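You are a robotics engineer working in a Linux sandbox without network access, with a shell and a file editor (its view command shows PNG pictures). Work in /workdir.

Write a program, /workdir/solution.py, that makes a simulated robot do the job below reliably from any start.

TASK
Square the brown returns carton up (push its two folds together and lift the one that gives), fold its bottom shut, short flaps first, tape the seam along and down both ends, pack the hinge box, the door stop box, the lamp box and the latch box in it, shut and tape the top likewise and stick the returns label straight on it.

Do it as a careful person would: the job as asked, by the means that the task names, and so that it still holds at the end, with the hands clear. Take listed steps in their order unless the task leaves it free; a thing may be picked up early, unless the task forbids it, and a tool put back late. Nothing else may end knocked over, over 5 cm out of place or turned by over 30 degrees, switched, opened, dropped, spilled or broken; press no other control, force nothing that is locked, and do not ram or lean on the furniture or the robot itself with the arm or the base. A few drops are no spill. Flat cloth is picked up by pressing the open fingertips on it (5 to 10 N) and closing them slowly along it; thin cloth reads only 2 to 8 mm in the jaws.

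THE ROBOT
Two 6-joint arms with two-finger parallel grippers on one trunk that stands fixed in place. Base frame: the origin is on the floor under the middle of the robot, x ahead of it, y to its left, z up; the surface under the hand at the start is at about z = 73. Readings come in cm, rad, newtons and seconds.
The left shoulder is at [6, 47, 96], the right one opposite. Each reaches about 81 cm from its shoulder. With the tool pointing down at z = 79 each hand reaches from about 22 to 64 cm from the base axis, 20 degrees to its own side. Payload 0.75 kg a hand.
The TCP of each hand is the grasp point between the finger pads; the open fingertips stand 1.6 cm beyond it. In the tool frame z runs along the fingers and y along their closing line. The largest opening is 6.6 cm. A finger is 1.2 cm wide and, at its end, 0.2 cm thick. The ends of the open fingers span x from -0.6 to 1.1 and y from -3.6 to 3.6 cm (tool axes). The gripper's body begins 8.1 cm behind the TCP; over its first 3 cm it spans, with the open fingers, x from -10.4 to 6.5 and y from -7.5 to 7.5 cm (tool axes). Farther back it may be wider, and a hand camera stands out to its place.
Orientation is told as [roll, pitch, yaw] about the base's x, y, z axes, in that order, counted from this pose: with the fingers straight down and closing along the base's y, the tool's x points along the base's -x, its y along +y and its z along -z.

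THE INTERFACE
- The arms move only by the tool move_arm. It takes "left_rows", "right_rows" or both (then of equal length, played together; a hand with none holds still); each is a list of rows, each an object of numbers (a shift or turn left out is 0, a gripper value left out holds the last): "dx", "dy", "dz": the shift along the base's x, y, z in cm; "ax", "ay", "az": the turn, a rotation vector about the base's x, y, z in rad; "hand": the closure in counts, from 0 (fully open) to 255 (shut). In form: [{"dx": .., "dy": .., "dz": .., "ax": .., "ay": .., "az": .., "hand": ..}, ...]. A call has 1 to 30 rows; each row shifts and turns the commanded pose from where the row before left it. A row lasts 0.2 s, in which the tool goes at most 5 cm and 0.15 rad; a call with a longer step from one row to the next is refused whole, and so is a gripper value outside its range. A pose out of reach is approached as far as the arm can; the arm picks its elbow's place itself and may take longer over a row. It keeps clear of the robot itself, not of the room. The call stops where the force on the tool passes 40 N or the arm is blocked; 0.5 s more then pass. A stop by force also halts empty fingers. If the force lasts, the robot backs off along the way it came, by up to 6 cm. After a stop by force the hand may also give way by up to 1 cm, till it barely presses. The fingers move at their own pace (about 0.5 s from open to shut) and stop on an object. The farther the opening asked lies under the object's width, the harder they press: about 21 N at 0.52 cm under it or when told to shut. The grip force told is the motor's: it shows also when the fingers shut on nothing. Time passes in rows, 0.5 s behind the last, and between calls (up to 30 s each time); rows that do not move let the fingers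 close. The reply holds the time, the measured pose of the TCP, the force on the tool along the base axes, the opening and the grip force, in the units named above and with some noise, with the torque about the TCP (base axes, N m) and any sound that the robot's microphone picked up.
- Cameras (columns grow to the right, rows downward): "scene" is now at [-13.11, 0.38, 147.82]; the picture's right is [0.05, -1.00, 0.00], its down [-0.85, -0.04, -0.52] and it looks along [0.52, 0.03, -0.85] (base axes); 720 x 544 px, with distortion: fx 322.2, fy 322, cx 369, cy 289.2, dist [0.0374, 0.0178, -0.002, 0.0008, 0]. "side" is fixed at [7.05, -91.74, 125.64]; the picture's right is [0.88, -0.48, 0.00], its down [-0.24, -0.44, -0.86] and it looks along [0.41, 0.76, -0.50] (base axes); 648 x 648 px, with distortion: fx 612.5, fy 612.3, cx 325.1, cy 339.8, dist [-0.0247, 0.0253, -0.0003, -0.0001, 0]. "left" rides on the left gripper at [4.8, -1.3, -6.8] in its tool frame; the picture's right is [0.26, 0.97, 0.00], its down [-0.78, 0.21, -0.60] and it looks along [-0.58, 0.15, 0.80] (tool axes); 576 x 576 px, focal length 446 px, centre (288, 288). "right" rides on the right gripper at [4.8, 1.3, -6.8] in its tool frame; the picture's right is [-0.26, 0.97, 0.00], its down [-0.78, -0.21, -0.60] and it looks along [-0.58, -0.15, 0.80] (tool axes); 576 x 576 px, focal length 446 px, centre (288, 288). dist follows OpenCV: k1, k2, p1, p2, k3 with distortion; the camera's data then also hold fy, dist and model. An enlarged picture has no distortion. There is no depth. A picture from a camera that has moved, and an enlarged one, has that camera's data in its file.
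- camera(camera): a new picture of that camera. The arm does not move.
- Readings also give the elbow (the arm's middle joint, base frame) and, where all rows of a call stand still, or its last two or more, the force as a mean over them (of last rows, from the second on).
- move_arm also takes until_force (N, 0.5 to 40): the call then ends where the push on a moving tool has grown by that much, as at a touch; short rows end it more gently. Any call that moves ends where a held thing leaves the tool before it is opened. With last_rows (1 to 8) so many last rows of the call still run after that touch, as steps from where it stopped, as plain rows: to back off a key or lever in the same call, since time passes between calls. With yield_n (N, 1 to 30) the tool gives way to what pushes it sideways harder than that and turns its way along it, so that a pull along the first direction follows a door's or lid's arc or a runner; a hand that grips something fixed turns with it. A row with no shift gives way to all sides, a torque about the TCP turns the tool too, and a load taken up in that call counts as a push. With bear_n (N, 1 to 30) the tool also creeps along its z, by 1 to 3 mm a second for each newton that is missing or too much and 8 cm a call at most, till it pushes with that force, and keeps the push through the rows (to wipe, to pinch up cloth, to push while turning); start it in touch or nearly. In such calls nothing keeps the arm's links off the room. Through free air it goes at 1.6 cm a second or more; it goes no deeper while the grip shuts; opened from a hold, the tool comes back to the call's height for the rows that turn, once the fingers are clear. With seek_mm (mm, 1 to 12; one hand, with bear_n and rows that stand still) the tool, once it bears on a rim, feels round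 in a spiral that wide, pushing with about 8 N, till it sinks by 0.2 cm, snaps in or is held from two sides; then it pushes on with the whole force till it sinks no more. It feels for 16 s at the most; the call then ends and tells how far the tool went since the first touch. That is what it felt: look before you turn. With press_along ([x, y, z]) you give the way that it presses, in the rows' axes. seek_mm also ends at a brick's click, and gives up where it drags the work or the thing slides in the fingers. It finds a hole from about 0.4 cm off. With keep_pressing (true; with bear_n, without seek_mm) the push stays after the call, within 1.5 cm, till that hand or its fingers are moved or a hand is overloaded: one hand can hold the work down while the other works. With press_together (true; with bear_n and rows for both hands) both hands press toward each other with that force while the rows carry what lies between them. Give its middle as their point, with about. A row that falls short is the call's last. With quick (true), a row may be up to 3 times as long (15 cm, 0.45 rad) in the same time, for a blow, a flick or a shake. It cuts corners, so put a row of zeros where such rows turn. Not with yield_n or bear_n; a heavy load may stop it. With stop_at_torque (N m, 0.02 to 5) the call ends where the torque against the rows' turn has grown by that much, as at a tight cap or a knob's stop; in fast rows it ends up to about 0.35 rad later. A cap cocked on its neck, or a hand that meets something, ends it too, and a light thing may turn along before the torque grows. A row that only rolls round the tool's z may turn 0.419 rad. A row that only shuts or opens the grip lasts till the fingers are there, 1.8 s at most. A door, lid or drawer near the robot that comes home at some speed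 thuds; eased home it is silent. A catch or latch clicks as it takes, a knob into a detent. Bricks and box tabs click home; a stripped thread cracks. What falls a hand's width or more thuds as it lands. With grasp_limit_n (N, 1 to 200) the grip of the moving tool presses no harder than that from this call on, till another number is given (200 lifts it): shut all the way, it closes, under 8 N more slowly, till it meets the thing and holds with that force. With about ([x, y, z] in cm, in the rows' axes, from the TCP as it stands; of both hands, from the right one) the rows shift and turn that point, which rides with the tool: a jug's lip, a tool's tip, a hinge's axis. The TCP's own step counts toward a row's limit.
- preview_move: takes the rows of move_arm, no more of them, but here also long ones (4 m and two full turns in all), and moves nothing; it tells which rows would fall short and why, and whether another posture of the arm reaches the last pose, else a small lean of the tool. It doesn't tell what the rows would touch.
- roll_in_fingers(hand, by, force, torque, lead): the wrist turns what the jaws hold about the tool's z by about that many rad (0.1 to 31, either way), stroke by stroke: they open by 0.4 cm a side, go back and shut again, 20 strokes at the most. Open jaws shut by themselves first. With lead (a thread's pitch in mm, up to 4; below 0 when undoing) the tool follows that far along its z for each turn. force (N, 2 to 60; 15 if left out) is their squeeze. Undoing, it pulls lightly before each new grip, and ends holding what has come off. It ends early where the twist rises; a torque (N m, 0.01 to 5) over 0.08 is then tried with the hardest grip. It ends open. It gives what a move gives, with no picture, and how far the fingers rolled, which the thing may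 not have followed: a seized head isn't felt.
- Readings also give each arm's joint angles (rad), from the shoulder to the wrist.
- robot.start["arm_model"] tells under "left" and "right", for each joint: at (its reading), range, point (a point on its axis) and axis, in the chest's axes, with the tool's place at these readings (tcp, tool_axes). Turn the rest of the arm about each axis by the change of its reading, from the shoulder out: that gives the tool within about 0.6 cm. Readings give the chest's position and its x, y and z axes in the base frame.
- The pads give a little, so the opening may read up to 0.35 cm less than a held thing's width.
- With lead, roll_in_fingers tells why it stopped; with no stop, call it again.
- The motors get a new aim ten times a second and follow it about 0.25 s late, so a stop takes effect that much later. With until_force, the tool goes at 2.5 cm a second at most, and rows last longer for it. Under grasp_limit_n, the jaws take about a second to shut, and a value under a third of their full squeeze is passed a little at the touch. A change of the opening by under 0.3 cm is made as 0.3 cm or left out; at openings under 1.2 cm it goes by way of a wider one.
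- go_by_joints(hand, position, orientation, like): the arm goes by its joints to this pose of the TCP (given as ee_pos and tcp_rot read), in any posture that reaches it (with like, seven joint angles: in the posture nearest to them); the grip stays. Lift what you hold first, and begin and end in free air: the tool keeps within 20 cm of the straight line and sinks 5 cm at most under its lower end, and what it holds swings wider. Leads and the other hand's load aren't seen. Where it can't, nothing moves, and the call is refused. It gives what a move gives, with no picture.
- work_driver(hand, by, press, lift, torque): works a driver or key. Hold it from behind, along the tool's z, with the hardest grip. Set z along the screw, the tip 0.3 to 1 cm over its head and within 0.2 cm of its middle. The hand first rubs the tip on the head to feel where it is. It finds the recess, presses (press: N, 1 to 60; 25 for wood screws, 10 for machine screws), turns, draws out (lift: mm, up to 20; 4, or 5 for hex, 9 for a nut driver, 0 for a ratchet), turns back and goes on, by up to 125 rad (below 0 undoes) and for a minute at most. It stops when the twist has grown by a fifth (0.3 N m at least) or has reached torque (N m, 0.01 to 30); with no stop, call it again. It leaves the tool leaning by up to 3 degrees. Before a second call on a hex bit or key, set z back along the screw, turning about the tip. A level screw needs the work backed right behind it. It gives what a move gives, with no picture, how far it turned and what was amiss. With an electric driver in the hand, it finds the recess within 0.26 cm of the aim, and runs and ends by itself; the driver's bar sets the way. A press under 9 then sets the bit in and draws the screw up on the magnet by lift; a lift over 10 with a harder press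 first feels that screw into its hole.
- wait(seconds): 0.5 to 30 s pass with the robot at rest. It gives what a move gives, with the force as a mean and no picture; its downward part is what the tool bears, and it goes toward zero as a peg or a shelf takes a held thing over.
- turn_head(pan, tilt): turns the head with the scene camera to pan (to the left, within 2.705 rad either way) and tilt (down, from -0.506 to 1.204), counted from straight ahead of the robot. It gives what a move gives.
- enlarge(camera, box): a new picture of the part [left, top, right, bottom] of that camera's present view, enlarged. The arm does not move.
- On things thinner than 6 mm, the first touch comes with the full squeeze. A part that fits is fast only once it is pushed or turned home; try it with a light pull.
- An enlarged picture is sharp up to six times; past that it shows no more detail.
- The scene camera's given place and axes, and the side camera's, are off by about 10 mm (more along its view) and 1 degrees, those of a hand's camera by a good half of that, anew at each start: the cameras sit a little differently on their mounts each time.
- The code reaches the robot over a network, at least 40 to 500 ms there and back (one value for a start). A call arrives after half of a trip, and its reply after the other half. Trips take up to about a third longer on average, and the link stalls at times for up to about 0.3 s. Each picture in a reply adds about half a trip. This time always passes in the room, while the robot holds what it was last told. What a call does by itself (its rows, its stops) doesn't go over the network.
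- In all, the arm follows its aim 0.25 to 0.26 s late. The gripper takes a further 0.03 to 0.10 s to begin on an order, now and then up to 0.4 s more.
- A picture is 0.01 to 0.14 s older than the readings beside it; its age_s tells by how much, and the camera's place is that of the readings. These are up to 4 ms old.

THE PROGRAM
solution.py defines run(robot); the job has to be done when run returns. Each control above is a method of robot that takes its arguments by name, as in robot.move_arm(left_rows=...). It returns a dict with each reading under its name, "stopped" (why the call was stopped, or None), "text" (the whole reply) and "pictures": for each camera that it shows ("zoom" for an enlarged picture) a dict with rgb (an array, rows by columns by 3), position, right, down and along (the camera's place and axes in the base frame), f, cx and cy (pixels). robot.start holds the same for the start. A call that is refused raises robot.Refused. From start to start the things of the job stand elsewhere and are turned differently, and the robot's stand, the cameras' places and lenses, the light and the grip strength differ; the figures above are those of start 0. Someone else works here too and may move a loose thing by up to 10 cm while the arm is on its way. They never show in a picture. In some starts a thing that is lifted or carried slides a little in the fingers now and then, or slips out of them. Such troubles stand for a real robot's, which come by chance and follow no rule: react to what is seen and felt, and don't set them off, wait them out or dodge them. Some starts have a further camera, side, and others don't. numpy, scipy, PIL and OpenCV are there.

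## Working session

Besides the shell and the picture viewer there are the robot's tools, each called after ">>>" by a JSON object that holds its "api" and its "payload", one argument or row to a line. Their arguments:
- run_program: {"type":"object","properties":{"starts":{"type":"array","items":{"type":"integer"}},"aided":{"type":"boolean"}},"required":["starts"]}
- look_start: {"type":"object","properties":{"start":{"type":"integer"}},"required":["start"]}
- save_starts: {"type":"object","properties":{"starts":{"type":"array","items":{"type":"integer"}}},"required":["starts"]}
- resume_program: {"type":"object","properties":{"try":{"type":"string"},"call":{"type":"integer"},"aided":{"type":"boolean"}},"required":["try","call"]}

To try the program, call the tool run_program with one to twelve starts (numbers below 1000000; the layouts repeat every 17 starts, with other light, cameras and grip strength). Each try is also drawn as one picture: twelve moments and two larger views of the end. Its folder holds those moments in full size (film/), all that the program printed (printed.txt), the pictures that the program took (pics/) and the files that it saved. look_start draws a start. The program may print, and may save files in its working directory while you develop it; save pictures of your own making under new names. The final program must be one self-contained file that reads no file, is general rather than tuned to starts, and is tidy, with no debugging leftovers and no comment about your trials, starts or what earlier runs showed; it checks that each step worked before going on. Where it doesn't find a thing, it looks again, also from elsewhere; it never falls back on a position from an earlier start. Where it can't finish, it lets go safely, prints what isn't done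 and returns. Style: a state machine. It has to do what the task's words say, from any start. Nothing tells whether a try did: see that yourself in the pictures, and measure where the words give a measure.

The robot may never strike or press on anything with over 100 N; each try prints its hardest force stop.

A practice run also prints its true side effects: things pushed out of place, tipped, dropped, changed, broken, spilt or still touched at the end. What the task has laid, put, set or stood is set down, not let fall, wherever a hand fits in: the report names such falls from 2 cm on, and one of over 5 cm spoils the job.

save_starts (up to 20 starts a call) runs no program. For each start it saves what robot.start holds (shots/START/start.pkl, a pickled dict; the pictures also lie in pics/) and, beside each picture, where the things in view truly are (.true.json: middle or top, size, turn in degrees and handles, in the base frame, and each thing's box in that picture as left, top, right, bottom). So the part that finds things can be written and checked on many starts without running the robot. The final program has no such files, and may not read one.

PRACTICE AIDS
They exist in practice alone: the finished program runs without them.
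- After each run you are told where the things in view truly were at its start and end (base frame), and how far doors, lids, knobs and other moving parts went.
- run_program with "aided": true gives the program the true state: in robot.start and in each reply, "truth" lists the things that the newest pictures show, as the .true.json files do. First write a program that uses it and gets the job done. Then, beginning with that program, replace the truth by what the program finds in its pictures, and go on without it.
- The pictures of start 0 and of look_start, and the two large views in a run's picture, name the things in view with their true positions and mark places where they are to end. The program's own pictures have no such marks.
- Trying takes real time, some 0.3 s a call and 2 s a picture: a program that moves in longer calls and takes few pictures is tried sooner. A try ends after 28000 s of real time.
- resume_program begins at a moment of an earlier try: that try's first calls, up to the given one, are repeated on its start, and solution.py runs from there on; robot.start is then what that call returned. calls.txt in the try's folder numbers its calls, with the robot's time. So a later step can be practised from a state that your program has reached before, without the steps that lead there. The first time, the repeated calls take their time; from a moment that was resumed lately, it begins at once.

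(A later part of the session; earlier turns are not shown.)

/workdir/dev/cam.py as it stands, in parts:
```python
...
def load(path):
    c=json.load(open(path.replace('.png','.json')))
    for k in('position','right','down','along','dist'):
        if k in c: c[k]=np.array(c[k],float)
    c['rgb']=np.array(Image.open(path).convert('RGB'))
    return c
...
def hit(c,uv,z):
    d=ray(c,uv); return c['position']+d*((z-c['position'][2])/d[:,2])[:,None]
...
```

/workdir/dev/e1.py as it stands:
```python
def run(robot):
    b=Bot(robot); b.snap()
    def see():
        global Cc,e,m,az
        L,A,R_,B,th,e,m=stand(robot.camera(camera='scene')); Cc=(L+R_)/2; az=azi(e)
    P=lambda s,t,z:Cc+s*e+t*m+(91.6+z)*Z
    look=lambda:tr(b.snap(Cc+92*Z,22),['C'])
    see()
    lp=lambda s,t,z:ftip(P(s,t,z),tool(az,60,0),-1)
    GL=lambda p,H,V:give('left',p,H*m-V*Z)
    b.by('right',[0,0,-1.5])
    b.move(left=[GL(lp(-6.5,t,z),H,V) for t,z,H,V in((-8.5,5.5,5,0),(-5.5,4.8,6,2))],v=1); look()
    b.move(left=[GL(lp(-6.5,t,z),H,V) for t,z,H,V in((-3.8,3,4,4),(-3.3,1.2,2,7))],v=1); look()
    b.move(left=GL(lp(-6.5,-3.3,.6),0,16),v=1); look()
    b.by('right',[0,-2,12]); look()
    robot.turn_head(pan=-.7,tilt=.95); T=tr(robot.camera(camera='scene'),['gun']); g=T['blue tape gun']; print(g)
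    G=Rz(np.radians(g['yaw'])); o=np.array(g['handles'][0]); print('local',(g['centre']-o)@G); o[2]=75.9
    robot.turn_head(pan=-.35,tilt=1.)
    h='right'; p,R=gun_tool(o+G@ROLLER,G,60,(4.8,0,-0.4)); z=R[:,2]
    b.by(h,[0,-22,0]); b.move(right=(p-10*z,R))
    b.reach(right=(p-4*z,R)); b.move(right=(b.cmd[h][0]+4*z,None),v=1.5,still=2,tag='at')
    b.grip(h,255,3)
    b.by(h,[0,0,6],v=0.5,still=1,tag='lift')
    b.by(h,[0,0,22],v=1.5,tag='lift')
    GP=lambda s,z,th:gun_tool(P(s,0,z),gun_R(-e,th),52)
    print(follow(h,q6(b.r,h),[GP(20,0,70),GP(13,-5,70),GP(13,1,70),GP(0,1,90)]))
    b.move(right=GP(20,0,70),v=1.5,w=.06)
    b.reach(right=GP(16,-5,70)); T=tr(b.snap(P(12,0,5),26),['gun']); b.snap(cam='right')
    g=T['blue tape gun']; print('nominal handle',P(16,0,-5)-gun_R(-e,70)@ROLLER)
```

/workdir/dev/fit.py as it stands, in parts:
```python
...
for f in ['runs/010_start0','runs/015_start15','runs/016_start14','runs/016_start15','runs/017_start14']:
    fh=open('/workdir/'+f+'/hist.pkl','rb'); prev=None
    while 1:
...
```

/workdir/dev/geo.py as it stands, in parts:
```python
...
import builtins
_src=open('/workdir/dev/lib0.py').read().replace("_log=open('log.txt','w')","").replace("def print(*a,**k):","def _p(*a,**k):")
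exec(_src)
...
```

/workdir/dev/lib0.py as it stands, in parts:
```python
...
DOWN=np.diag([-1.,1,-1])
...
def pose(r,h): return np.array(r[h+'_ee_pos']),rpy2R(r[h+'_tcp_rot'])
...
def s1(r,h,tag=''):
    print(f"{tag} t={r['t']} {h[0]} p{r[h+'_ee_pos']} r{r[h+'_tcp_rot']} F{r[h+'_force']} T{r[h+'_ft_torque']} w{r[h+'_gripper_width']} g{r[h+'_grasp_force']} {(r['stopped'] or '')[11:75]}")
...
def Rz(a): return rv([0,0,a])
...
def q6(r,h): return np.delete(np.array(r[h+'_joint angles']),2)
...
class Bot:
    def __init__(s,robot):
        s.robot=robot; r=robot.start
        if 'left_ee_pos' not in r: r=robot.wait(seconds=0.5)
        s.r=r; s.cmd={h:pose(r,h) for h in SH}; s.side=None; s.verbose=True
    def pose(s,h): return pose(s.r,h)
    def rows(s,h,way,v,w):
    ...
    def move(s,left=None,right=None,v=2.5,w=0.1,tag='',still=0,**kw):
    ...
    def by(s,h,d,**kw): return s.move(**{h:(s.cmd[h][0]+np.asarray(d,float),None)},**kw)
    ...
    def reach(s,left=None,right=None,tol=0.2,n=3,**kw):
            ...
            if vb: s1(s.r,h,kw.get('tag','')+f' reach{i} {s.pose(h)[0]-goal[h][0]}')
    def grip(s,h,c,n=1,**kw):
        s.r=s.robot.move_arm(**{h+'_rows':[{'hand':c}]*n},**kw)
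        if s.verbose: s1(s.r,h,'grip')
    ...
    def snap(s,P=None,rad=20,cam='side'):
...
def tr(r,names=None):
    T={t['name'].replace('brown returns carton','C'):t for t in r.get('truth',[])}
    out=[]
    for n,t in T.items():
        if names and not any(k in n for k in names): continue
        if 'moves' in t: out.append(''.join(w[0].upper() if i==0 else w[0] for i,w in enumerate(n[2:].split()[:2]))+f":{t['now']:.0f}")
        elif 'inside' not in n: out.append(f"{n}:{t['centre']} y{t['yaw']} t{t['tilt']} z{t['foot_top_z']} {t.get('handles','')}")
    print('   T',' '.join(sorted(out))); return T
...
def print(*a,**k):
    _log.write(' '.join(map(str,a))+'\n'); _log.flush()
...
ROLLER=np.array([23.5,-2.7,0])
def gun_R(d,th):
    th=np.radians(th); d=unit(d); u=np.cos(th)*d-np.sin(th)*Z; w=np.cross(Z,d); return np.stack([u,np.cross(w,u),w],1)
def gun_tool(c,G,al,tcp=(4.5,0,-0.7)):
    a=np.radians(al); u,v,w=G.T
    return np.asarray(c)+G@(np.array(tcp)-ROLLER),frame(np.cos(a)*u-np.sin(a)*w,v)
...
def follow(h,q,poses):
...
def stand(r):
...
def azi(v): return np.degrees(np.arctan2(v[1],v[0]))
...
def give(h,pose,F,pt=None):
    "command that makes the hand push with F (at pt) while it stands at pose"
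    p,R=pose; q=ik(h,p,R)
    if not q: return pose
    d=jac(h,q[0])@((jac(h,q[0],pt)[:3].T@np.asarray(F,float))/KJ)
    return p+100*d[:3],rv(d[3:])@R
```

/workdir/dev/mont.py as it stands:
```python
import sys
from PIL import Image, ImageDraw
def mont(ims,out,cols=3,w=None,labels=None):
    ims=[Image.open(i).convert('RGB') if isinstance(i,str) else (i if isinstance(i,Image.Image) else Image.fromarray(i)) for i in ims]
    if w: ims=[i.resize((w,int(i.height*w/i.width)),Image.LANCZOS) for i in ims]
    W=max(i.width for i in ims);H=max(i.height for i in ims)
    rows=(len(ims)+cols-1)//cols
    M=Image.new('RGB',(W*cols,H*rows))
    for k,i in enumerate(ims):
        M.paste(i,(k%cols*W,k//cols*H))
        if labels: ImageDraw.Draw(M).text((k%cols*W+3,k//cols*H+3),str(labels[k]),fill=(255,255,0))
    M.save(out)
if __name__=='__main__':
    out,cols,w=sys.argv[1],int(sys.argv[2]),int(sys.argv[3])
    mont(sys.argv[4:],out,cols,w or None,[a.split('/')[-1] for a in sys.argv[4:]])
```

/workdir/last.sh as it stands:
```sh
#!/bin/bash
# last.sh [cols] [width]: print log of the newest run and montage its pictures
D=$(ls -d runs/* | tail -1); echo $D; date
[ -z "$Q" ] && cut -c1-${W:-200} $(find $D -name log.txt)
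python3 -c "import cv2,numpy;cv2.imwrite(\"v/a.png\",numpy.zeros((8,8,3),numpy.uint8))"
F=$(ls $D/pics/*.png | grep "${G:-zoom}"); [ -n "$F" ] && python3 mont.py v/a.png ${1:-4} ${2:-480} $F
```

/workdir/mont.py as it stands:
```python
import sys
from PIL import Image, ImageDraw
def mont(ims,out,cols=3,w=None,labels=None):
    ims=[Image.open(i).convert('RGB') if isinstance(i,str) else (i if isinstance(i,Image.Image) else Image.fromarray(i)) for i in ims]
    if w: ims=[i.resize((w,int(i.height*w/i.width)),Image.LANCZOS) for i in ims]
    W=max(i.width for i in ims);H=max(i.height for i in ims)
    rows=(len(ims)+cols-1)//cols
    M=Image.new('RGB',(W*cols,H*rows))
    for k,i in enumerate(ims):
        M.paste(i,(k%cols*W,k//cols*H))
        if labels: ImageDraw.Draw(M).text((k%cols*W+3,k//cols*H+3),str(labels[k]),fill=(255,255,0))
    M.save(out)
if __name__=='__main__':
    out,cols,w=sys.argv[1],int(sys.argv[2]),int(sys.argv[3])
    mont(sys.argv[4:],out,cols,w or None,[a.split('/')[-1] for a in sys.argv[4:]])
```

View /workdir/v/a.png

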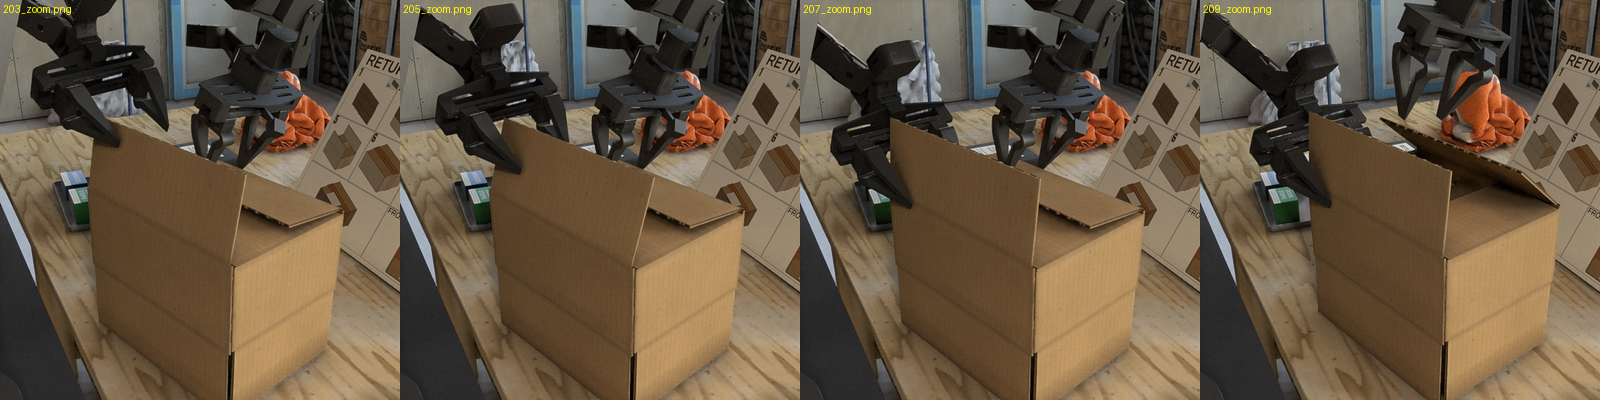

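```bash
cd /workdir; cat dev/lay.py | head -30; grep -h "gun" runs/*start14/log.txt | head -3; grep -rl "tape gun" shots/*/pics/*.true.json | head -30
cat > dev/mk.py <<'E'
# mk.py TRYNUM CALL : solution.py = lib0 + e1, with the commanded poses of that moment
import sys,glob,pickle,numpy as np
head=''
if len(sys.argv)>2:
    d=glob.glob('/workdir/runs/%03d_*'%int(sys.argv[1]))[0]
    t=[float(l.split()[1]) for l in open(d+'/calls.txt') if l.split()[0]==sys.argv[2]][0]
    f=open(d+'/hist.pkl','rb'); last=None
    while True:
        try: c,r=pickle.load(f)
        except EOFError: break
        if r['t']<=t+0.06: last=c
    if last: head='CMD0='+repr({h:(p.round(3).tolist(),R.round(5).tolist()) for h,(p,R) in last.items()})+'\n'
    else: print('no cmd found')
open('/workdir/solution.py','w').write(open('/workdir/dev/lib0.py').read()+head+open('/workdir/dev/e1.py').read())
E
python3 - <<'E'
s=open('/workdir/dev/lib0.py').read()
s=s.replace("s.side=None; s.verbose=True","s.side=None; s.verbose=True\n        if 'CMD0' in globals(): s.cmd={h:(np.array(p),Rot.from_matrix(R).as_matrix()) for h,(p,R) in CMD0.items()}")
s=s.replace("    def grip(s,h,c","""    def track(s,h,way,tol=.5,n=3,lim=(3,1.5),v=1.5,off=None,tag='track'):
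        "way: (pose, force); closed loop on the measured place"
        vb=s.verbose; s.verbose=False; off=np.zeros(3) if off is None else off
        for (p,R),F in way:
            for i in range(n):
                c=give(h,(p,R),F); st=s.move(**{h:(c[0]+off,c[1])},v=v)
                err=p-s.pose(h)[0]; off=off+.8*err
                off[:2]*=min(1,lim[0]/(np.linalg.norm(off[:2])+1e-9)); off[2]=np.clip(off[2],-lim[1],lim[1])
                if np.linalg.norm(err)<tol: break
            s1(s.r,h,f'{tag} {i} err{err} off{off}')
        s.verbose=vb; return off
    def grip(s,h,c""")
open('/workdir/dev/lib0.py','w').write(s)
E
```

```text
import json,glob,numpy as np,cv2
from cam import *
from mont import mont
def truth(s):
    T={}
    for f in glob.glob(f'/workdir/shots/{s}/pics/*.true.json'):
        for t in json.load(open(f))['things']: T[t['name'].replace('brown returns carton','C')]=t
    return T
if __name__=='__main__':
    ims=[]
    for s in range(17):
        c=load(glob.glob(f'/workdir/shots/{s}/pics/*scene.png')[0]); T=truth(s)
        im=ortho(c,12,82,-90,50,73,3.4).copy()
        px=lambda p:(int((50-p[1])*3.4),int((82-p[0])*3.4))
        for r,sh in((62,47),(60,-47)): cv2.circle(im,px((6,sh)),int(r*3.4),(0,255,255),1)
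        cv2.drawMarker(im,px((38,-15)),(255,0,0),cv2.MARKER_CROSS,8)
        ims.append(im); C=T.get('C',dict(yaw=0,centre=[0,0])); a=np.radians(C['yaw']); e=np.array([np.cos(a),np.sin(a)]); L=np.array(C['centre'][:2])-12*e
        print(s,'L',L.round(0),'R',(L+41*e).round(0),'yaw',C['yaw'],'dL %.0f'%np.hypot(*(L-[6,47])),'tray',T.get('spares tray',{}).get('centre'),T.get('spares tray',{}).get('yaw'),'lab',T.get('returns label',{}).get('centre'),T.get('returns label',{}).get('yaw'))
    mont(ims,'/workdir/v/a.png',4,476,[str(i) for i in range(17)])
```

```bash
cd /workdir; python3 - <<'E'
s=open('dev/e1.py').read()
a=s.index("    b.by('right',[0,0,-1.5])"); c=s.index("    G=Rz(np.radians(g")
s=s[:a]+"""    W=[(lp(-6.5,t,z),H*m-V*Z) for t,z,H,V in((-8,5.5,6,0),(-6.5,5.2,7,1),(-5,4.6,7,2),(-3.8,3.6,5,4),(-3.3,2.2,3,6))]
    off=b.track('left',W); look()
    c=GL(lp(-6.5,-3.3,.6),1,16); b.move(left=(c[0]+off*[.5,.5,0],c[1]),v=1); look()
    b.by('right',[0,-2,12]); look()
    b.by('right',[0,-22,0]); b.move(right=([36,-54,100],DOWN))
    T=tr(robot.camera(camera='right'),['gun']); g=T['blue tape gun']; print(g)
"""+s[c:]
s=s.replace("    robot.turn_head(pan=-.35,tilt=1.)\n","").replace("b.by(h,[0,-22,0]); b.move(right=(p-10*z,R))","b.move(right=(p-10*z,R))")
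open('dev/e1.py','w').write(s)
E
python3 dev/mk.py 39 158
```

```text
(no output)
```

>>> {"api": "resume_program", "payload": {
  "try": "039_start14",
  "call": 158,
  "aided": true
}}

```text
start 14: the program crashed; ended at 189 s after 20 calls; force stops 0; side effects: returns carton back bottom is still touched; returns carton front bottom is still touched; picture: runs/041_start14/film.png
truly, at the start (base frame, cm): brown returns carton middle [42.0, -11.8, 73.2], turned -90.0 degrees; hinge box middle [32.9, 24.1, 74.9], turned -95.0 degrees; brown returns carton inside top [37.5, -11.8, 81.8], turned -90.0 degrees; door stop box middle [31.9, 13.9, 75.4], turned -95.0 degrees; lamp box middle [40.7, 23.3, 76.3], turned -95.0 degrees; latch box middle [39.9, 13.1, 75.1], turned -95.0 degrees; returns label middle [51.9, 15.7, 80.5], turned -90.0 degrees; brown returns carton left bottom flap middle [33.0, -8.3, 73.9], turned to 0.0 degrees (shut 90.0, open 0.0); brown returns carton front bottom flap middle [32.6, -11.8, 73.2], turned to 0.0 degrees (shut 90.0, open 0.0); brown returns carton left wall middle [42.0, -8.3, 73.9], turned to 2.0 degrees (shut 90.0, open 0.0); brown returns carton back bottom flap middle [32.6, -28.8, 74.2], turned to 0.0 degrees (shut 90.0, open 0.0); brown returns carton back wall middle [42.0, -28.8, 74.2], turned to 178.0 degrees (shut 90.0, open 0.0); brown returns carton left top flap middle [51.0, -8.3, 73.9], turned to 0.0 degrees (shut 90.0, open 0.0); brown returns carton front top flap middle [51.4, -11.8, 73.2], turned to 0.0 degrees (shut 90.0, open 0.0); brown returns carton right bottom flap middle [33.0, -32.3, 73.5], turned to -0.0 degrees (shut 90.0, open 0.0); spares tray middle [36.4, 18.5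, 73.6], turned -95.0 degrees
truly, at the end (base frame, cm): brown returns carton middle [27.6, -27.6, 86.6], turned -73.0 degrees; hinge box middle [32.9, 24.1, 74.9], turned -95.0 degrees; brown returns carton inside top [35.9, -25.1, 91.1], turned -73.0 degrees; door stop box middle [31.9, 13.9, 75.4], turned -95.0 degrees; lamp box middle [40.7, 23.3, 76.3], turned -95.0 degrees; latch box middle [39.9, 13.1, 75.1], turned -95.0 degrees; returns label middle [51.9, 15.7, 80.5], turned -90.0 degrees; brown returns carton left bottom flap middle [33.6, -17.5, 91.3], turned to 90.0 degrees (shut 90.0, open 0.0); brown returns carton left wall middle [32.4, -13.3, 86.6], turned to 90.7 degrees (shut 90.0, open 0.0); brown returns carton back bottom flap middle [40.0, -23.6, 91.8], turned to 88.8 degrees (shut 90.0, open 0.0); brown returns carton front bottom flap middle [31.7, -26.4, 91.7], turned to 90.3 degrees (shut 90.0, open 0.0); brown returns carton back wall middle [44.1, -22.4, 86.6], turned to 89.3 degrees (shut 90.0, open 0.0); brown returns carton right bottom flap middle [38.1, -32.6, 91.3], turned to 90.0 degrees (shut 90.0, open 0.0); brown returns carton left top flap middle [32.3, -13.3, 77.6], turned to -1.0 degrees (shut 90.0, open 0.0); brown returns carton front top flap middle [28.0, -27.5, 77.3], turned to 5.3 degrees (shut 90.0, open 0.0); brown returns carton right wall middle [39.4, -36.7, 86.6], turned to 90.7 degrees (shut 90.0, open 0.0)
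truly, parts that move: brown returns carton left bottom flap turns from 90 (shut) to 0 (open) degrees: 0 at the start, 0 to 90 on the way, 90 at the end; brown returns carton front bottom flap turns from 90 (shut) to 0 (open) degrees: 0 at the start, -0.5 to 90.3 on the way, 90.3 at the end; brown returns carton left wall turns from 90 (shut) to 0 (open) degrees: 2 at the start, 2 to 91.7 on the way, 90.7 at the end; brown returns carton back bottom flap turns from 90 (shut) to 0 (open) degrees: 0 at the start, 0 to 88.8 on the way, 88.8 at the end; brown returns carton back wall turns from 90 (shut) to 0 (open) degrees: 178 at the start, 88.3 to 178 on the way, 89.3 at the end; brown returns carton left top flap turns from 90 (shut) to 0 (open) degrees: 0 at the start, -1 to 0 on the way, -1 at the end; brown returns carton front top flap turns from 90 (shut) to 0 (open) degrees: 0 at the start, 0 to 5.3 on the way, 5.3 at the end; brown returns carton right bottom flap turns from 90 (shut) to 0 (open) degrees: -0 at the start, -0 to 90 on the way, 90 at the end
Traceback (most recent call last):
  File "solution.py", line 240, in run
    T=tr(robot.camera(camera='right'),['gun']); g=T['blue tape gun']; print(g)
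                                                  ~^^^^^^^^^^^^^^^^^
KeyError: 'blue tape gun'
```

```bash
cd /workdir; G='zoom\|right' ./last.sh 4 400
```

```text
runs/041_start14
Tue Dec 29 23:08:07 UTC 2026
track 0 err[-0.33  0.06 -0.37] off[-0.26  0.05 -0.3 ] t=171.5 l p[29.87, -18.92, 98.27] r[0.004, -1.06, -1.274] F[-4.1, -3.6, 1.7] T[-0.1, 0.05, 0.03] w6.59 g0.4 
track 2 err[-0.03  0.08 -0.38] off[ 0.51  0.54 -1.48] t=174.0 l p[31.01, -18.51, 97.98] r[-0.016, -1.077, -1.267] F[-5.2, -4.4, 5.7] T[-0.03, 0.29, -0.05] w6.59 g0.0 
track 2 err[-0.87 -0.49  0.66] off[-1.21 -0.3  -0.28] t=176.5 l p[33.29, -17.51, 96.34] r[-0.007, -1.061, -1.248] F[-5.5, 1.0, 2.1] T[-0.21, 0.06, 0.0] w6.59 g0.3 
track 0 err[ 0.23 -0.15 -0.26] off[-1.02 -0.42 -0.49] t=177.2 l p[33.33, -17.5, 96.26] r[-0.002, -1.059, -1.255] F[-5.3, 5.4, 5.8] T[-0.16, 0.2, 0.05] w6.59 g0.0 
track 0 err[-0.12 -0.18  0.25] off[-1.12 -0.57 -0.29] t=178.2 l p[34.16, -17.32, 94.35] r[-0.026, -1.052, -1.236] F[-1.4, 0.4, 7.1] T[-0.14, 0.19, 0.01] w6.59 g0.0 
   T Bb:81 Bt:6 Bw:89 C:[28.3, -27.4, 86.6] y-73.0 t90 z[81.6, 91.7]  Fb:73 Lb:89 Lt:-1 Lw:91 Rb:89 Rw:91
 t=179.9 l p[34.09, -17.25, 92.67] r[-0.025, -1.04, -1.241] F[-2.6, 3.5, 17.4] T[-0.19, 0.15, -0.01] w6.59 g0.0 
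   T Bb:89 Bt:6 Bw:89 C:[28.3, -27.4, 86.6] y-73.0 t90 z[81.6, 91.7]  Fb:90 Lb:90 Lt:-1 Lw:91 Rb:90 Rw:91
 t=181.5 r p[40.67, -21.7, 102.87] r[0.251, -0.325, 1.904] F[-0.2, -0.1, -4.2] T[-0.01, -0.06, 0.04] w6.57 g0.1 
   T Bb:89 Bt:1 Bw:89 C:[27.6, -27.6, 86.6] y-73.0 t90 z[81.6, 91.7]  Fb:90 Ft:5 Lb:90 Lt:-1 Lw:91 Rb:90
 t=184.0 r p[40.77, -43.68, 103.95] r[0.234, -0.344, 1.897] F[5.2, 0.1, 0.6] T[0.01, -0.08, -0.11] w6.57 g0.0 
 t=188.5 r p[35.92, -54.09, 100.9] r[-0.005, -0.023, 0.002] F[6.0, -0.9, 1.8] T[0.07, 0.07, 0.07] w6.57 g0.0 
   T 
```

View /workdir/v/a.png

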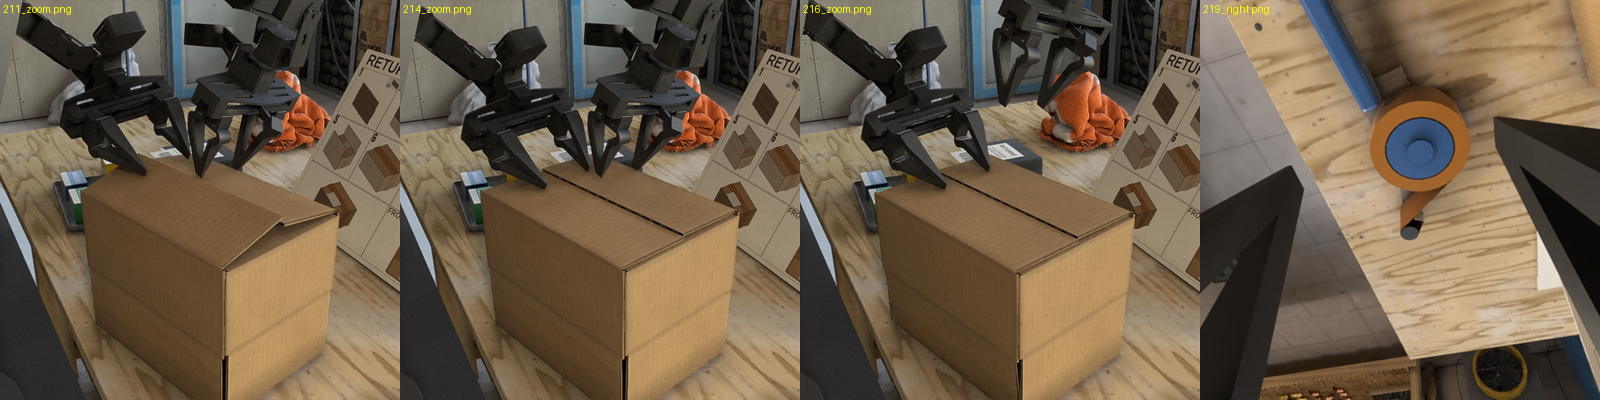

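```bash
cd /workdir
cat dev/cam.py; cat > dev/t1.py <<'E'
from cam import *
import numpy as np
c=load('/workdir/runs/041_start14/pics/219_right.png')
hub=hit(c,np.array([[317,219.]]),79.0)[0]; ro=hit(c,np.array([[302,335.5]]),78.5)[0]
d=ro-hub; print(hub,ro,np.linalg.norm(d[:2]),np.hypot(10.2,5.95))
a=np.arctan2(d[1],d[0])-np.arctan2(-5.95,10.2); print(np.degrees(a))
R=np.array([[np.cos(a),-np.sin(a)],[np.sin(a),np.cos(a)]]); print(hub[:2]-R@[13.3,3.25])
E
python3 dev/t1.py; tail -3 runs/041_start14/calls.txt
```

```text
import numpy as np, json, cv2
from PIL import Image
def load(path):
    c=json.load(open(path.replace('.png','.json')))
    for k in('position','right','down','along','dist'):
        if k in c: c[k]=np.array(c[k],float)
    c['rgb']=np.array(Image.open(path).convert('RGB'))
    return c
def proj(c,P):
    P=np.atleast_2d(P)-c['position']
    x=P@c['right'];y=P@c['down'];z=P@c['along']
    x=x/z;y=y/z
    if 'dist' in c:
        k1,k2,p1,p2,k3=c['dist'];r2=x*x+y*y;g=1+k1*r2+k2*r2*r2+k3*r2**3
        x,y=x*g+2*p1*x*y+p2*(r2+2*x*x),y*g+p1*(r2+2*y*y)+2*p2*x*y
    return np.stack([c['f']*x+c['cx'],c.get('fy',c['f'])*y+c['cy']],-1)
def ray(c,uv):
    uv=np.atleast_2d(np.array(uv,float))
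    K=np.array([[c['f'],0,c['cx']],[0,c.get('fy',c['f']),c['cy']],[0,0,1]])
    n=cv2.undistortPoints(uv[:,None],K,c.get('dist',np.zeros(5)))[:,0]
    d=n[:,:1]*c['right']+n[:,1:]*c['down']+c['along']
    return d/np.linalg.norm(d,axis=1,keepdims=True)
def hit(c,uv,z):
    d=ray(c,uv); return c['position']+d*((z-c['position'][2])/d[:,2])[:,None]
def ortho(c,x0,x1,y0,y1,z,s=20):
    xs=np.arange(x1,x0,-1/s);ys=np.arange(y1,y0,-1/s)
    X,Y=np.meshgrid(xs,ys,indexing='ij')
    uv=proj(c,np.stack([X.ravel(),Y.ravel(),np.full(X.size,z)],1)).reshape(*X.shape,2).astype(np.float32)
    return cv2.remap(c['rgb'],uv[...,0],uv[...,1],cv2.INTER_CUBIC)
[ 47.09738127 -54.8591513   79.        ] [ 58.67198587 -58.78201009  78.5       ] 12.221304870521934 11.808577391032333
11.533917148192018
[ 34.71578558 -60.70283063]
176 184.0 s move_arm
177 188.5 s move_arm
178 188.6 s camera
```

```bash
cd /workdir; cat > dev/e1.py <<'E'
def run(robot):
    b=Bot(robot); b.snap()
    L,A,R_,B,th,e,m=stand(robot.camera(camera='scene')); Cc=(L+R_)/2; az=azi(e)
    P=lambda s,t,z:Cc+s*e+t*m+(91.6+z)*Z
    G=Rz(np.radians(11)); o=np.array([34.5,-60.5,75.9])
    h='right'; p,R=gun_tool(o+G@ROLLER,G,60,(4.8,0,-0.4)); z=R[:,2]
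    b.move(right=(p-10*z,R))
    b.reach(right=(p-4*z,R)); b.snap(cam='right'); b.move(right=(b.cmd[h][0]+4*z,None),v=1.5,still=2,tag='at')
    b.grip(h,255,3)
    b.by(h,[0,0,6],v=0.5,still=1,tag='lift')
    b.by(h,[0,0,22],v=1.5,tag='lift')
    GP=lambda s,z,th:gun_tool(P(s,0,z),gun_R(-e,th),52)
    print(follow(h,q6(b.r,h),[GP(20,0,70),GP(13,-5,70),GP(13,1,70),GP(0,1,90)]))
    b.move(right=GP(20,0,70),v=1.5,w=.06)
    b.reach(right=GP(16,-5,70)); T=tr(b.snap(P(12,0,5),26),['gun']); b.snap(cam='right'); b.snap(P(12,0,0),16,'scene')
    print('nominal handle',P(16,0,-5)-gun_R(-e,70)@ROLLER)
E
python3 dev/mk.py 41 177
```

```text
(no output)
```

>>> {"api": "resume_program", "payload": {
  "try": "041_start14",
  "call": 177,
  "aided": true
}}

```text
start 14: the program ran to its end; ended at 213 s after 20 calls; force stops 0; side effects: returns carton back bottom is still touched; returns carton front bottom is still touched; returns gun is still touched; picture: runs/042_start14/film.png
truly, at the start (base frame, cm): brown returns carton middle [42.0, -11.8, 73.2], turned -90.0 degrees; hinge box middle [32.9, 24.1, 74.9], turned -95.0 degrees; brown returns carton inside top [37.5, -11.8, 81.8], turned -90.0 degrees; door stop box middle [31.9, 13.9, 75.4], turned -95.0 degrees; lamp box middle [40.7, 23.3, 76.3], turned -95.0 degrees; latch box middle [39.9, 13.1, 75.1], turned -95.0 degrees; returns label middle [51.9, 15.7, 80.5], turned -90.0 degrees; brown returns carton left bottom flap middle [33.0, -8.3, 73.9], turned to 0.0 degrees (shut 90.0, open 0.0); brown returns carton front bottom flap middle [32.6, -11.8, 73.2], turned to 0.0 degrees (shut 90.0, open 0.0); brown returns carton left wall middle [42.0, -8.3, 73.9], turned to 2.0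 degrees (shut 90.0, open 0.0); brown returns carton back bottom flap middle [32.6, -28.8, 74.2], turned to 0.0 degrees (shut 90.0, open 0.0); brown returns carton back wall middle [42.0, -28.8, 74.2], turned to 178.0 degrees (shut 90.0, open 0.0); brown returns carton left top flap middle [51.0, -8.3, 73.9], turned to 0.0 degrees (shut 90.0, open 0.0); brown returns carton front top flap middle [51.4, -11.8, 73.2], turned to 0.0 degrees (shut 90.0, open 0.0); brown returns carton right bottom flap middle [33.0, -32.3, 73.5], turned to -0.0 degrees (shut 90.0, open 0.0); spares tray middle [36.4, 18.5, 73.6], turned -95.0 degrees
truly, at the end (base frame, cm): brown returns carton middle [27.6, -27.6, 86.6], turned -73.0 degrees; hinge box middle [32.9, 24.1, 74.9], turned -95.0 degrees; brown returns carton inside top [35.9, -25.1, 91.1], turned -73.0 degrees; door stop box middle [31.9, 13.9, 75.4], turned -95.0 degrees; lamp box middle [40.7, 23.3, 76.3], turned -95.0 degrees; latch box middle [39.9, 13.1, 75.1], turned -95.0 degrees; returns label middle [51.9, 15.7, 80.5], turned -90.0 degrees; brown returns carton left bottom flap middle [33.6, -17.5, 91.3], turned to 90.0 degrees (shut 90.0, open 0.0); blue tape gun middle [43.2, -45.1, 100.0], turned 82.0 degrees; brown returns carton left wall middle [32.4, -13.3, 86.6], turned to 90.7 degrees (shut 90.0, open 0.0); brown returns carton back bottom flap middle [40.0, -23.6, 91.8], turned to 88.8 degrees (shut 90.0, open 0.0); brown returns carton front bottom flap middle [31.7, -26.4, 91.7], turned to 90.3 degrees (shut 90.0, open 0.0); brown returns carton back wall middle [44.1, -22.4, 86.6], turned to 89.3 degrees (shut 90.0, open 0.0); brown returns carton right bottom flap middle [38.1, -32.6, 91.3], turned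 to 90.0 degrees (shut 90.0, open 0.0); brown returns carton left top flap middle [32.4, -13.3, 77.6], turned to -1.0 degrees (shut 90.0, open 0.0); brown returns carton back top flap middle [44.1, -22.4, 77.3], turned to 1.4 degrees (shut 90.0, open 0.0)
truly, parts that move: brown returns carton left bottom flap turns from 90 (shut) to 0 (open) degrees: 0 at the start, 0 to 90 on the way, 90 at the end; brown returns carton front bottom flap turns from 90 (shut) to 0 (open) degrees: 0 at the start, -0.5 to 90.3 on the way, 90.3 at the end; brown returns carton left wall turns from 90 (shut) to 0 (open) degrees: 2 at the start, 2 to 91.7 on the way, 90.7 at the end; brown returns carton back bottom flap turns from 90 (shut) to 0 (open) degrees: 0 at the start, 0 to 88.8 on the way, 88.8 at the end; brown returns carton back wall turns from 90 (shut) to 0 (open) degrees: 178 at the start, 88.3 to 178 on the way, 89.3 at the end; brown returns carton left top flap turns from 90 (shut) to 0 (open) degrees: 0 at the start, -1 to 0 on the way, -1 at the end; brown returns carton front top flap turns from 90 (shut) to 0 (open) degrees: 0 at the start, 0 to 5.3 on the way, 5.3 at the end; brown returns carton right bottom flap turns from 90 (shut) to 0 (open) degrees: -0 at the start, -0 to 90 on the way, 90 at the end
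```

```bash
cd /workdir; G='zoom\|right' ./last.sh 4 480
```

```text
runs/042_start14
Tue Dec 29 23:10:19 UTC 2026
 t=190.7 r p[34.1, -60.46, 85.56] r[-0.007, -0.557, 0.197] F[1.8, -1.3, 2.6] T[0.1, -0.03, 0.02] w6.57 g0.1 
 reach1 [ 0.03 -0.07 -0.08] t=192.6 r p[37.28, -60.04, 78.88] r[0.009, -0.555, 0.175] F[-3.7, 0.7, 3.7] T[0.06, -0.01, -0.01] w6.57 g0.2 
at t=194.2 r p[39.32, -59.74, 75.46] r[0.009, -0.555, 0.173] F[-3.9, 1.3, 3.7] T[0.09, -0.05, -0.02] w6.57 g0.0 
grip t=195.8 r p[39.49, -59.62, 75.42] r[-0.002, -0.559, 0.188] F[-3.4, 1.3, 3.2] T[0.09, 0.02, 0.16] w2.18 g32.8 
lift t=198.9 r p[39.28, -59.56, 80.5] r[0.016, -0.534, 0.178] F[3.7, -2.8, -9.7] T[-0.21, 0.27, -0.05] w2.18 g33.0 
lift t=202.5 r p[39.62, -59.69, 101.68] r[0.03, -0.519, 0.178] F[1.4, -0.1, -8.9] T[-0.17, 0.17, 0.02] w2.18 g33.3 
None
 t=210.4 r p[42.79, -55.33, 106.27] r[-0.868, 0.164, 2.018] F[-4.1, 2.0, -6.8] T[-0.14, -0.11, -0.09] w2.18 g33.0 
    ! ['right hand out of reach, approached as far as the arm can: row 3 (row 3: joint 6 at its end (1 is at the shoulder); short by 0.1 cm and 0.07 rad)']
 reach2 [ 0.05  0.14 -0.09] t=213.1 r p[43.83, -48.62, 103.44] r[-0.859, 0.171, 2.026] F[7.6, -0.7, -2.0] T[-0.31, -0.06, -0.09] w2.18 g32.9 
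   T blue tape gun:[43.2, -45.1, 100.0] y82.0 t66 z[86.3, 113.7] [[43.1, -52.5, 106.1]]
nominal handle [ 43.55 -50.43 107.76]
```

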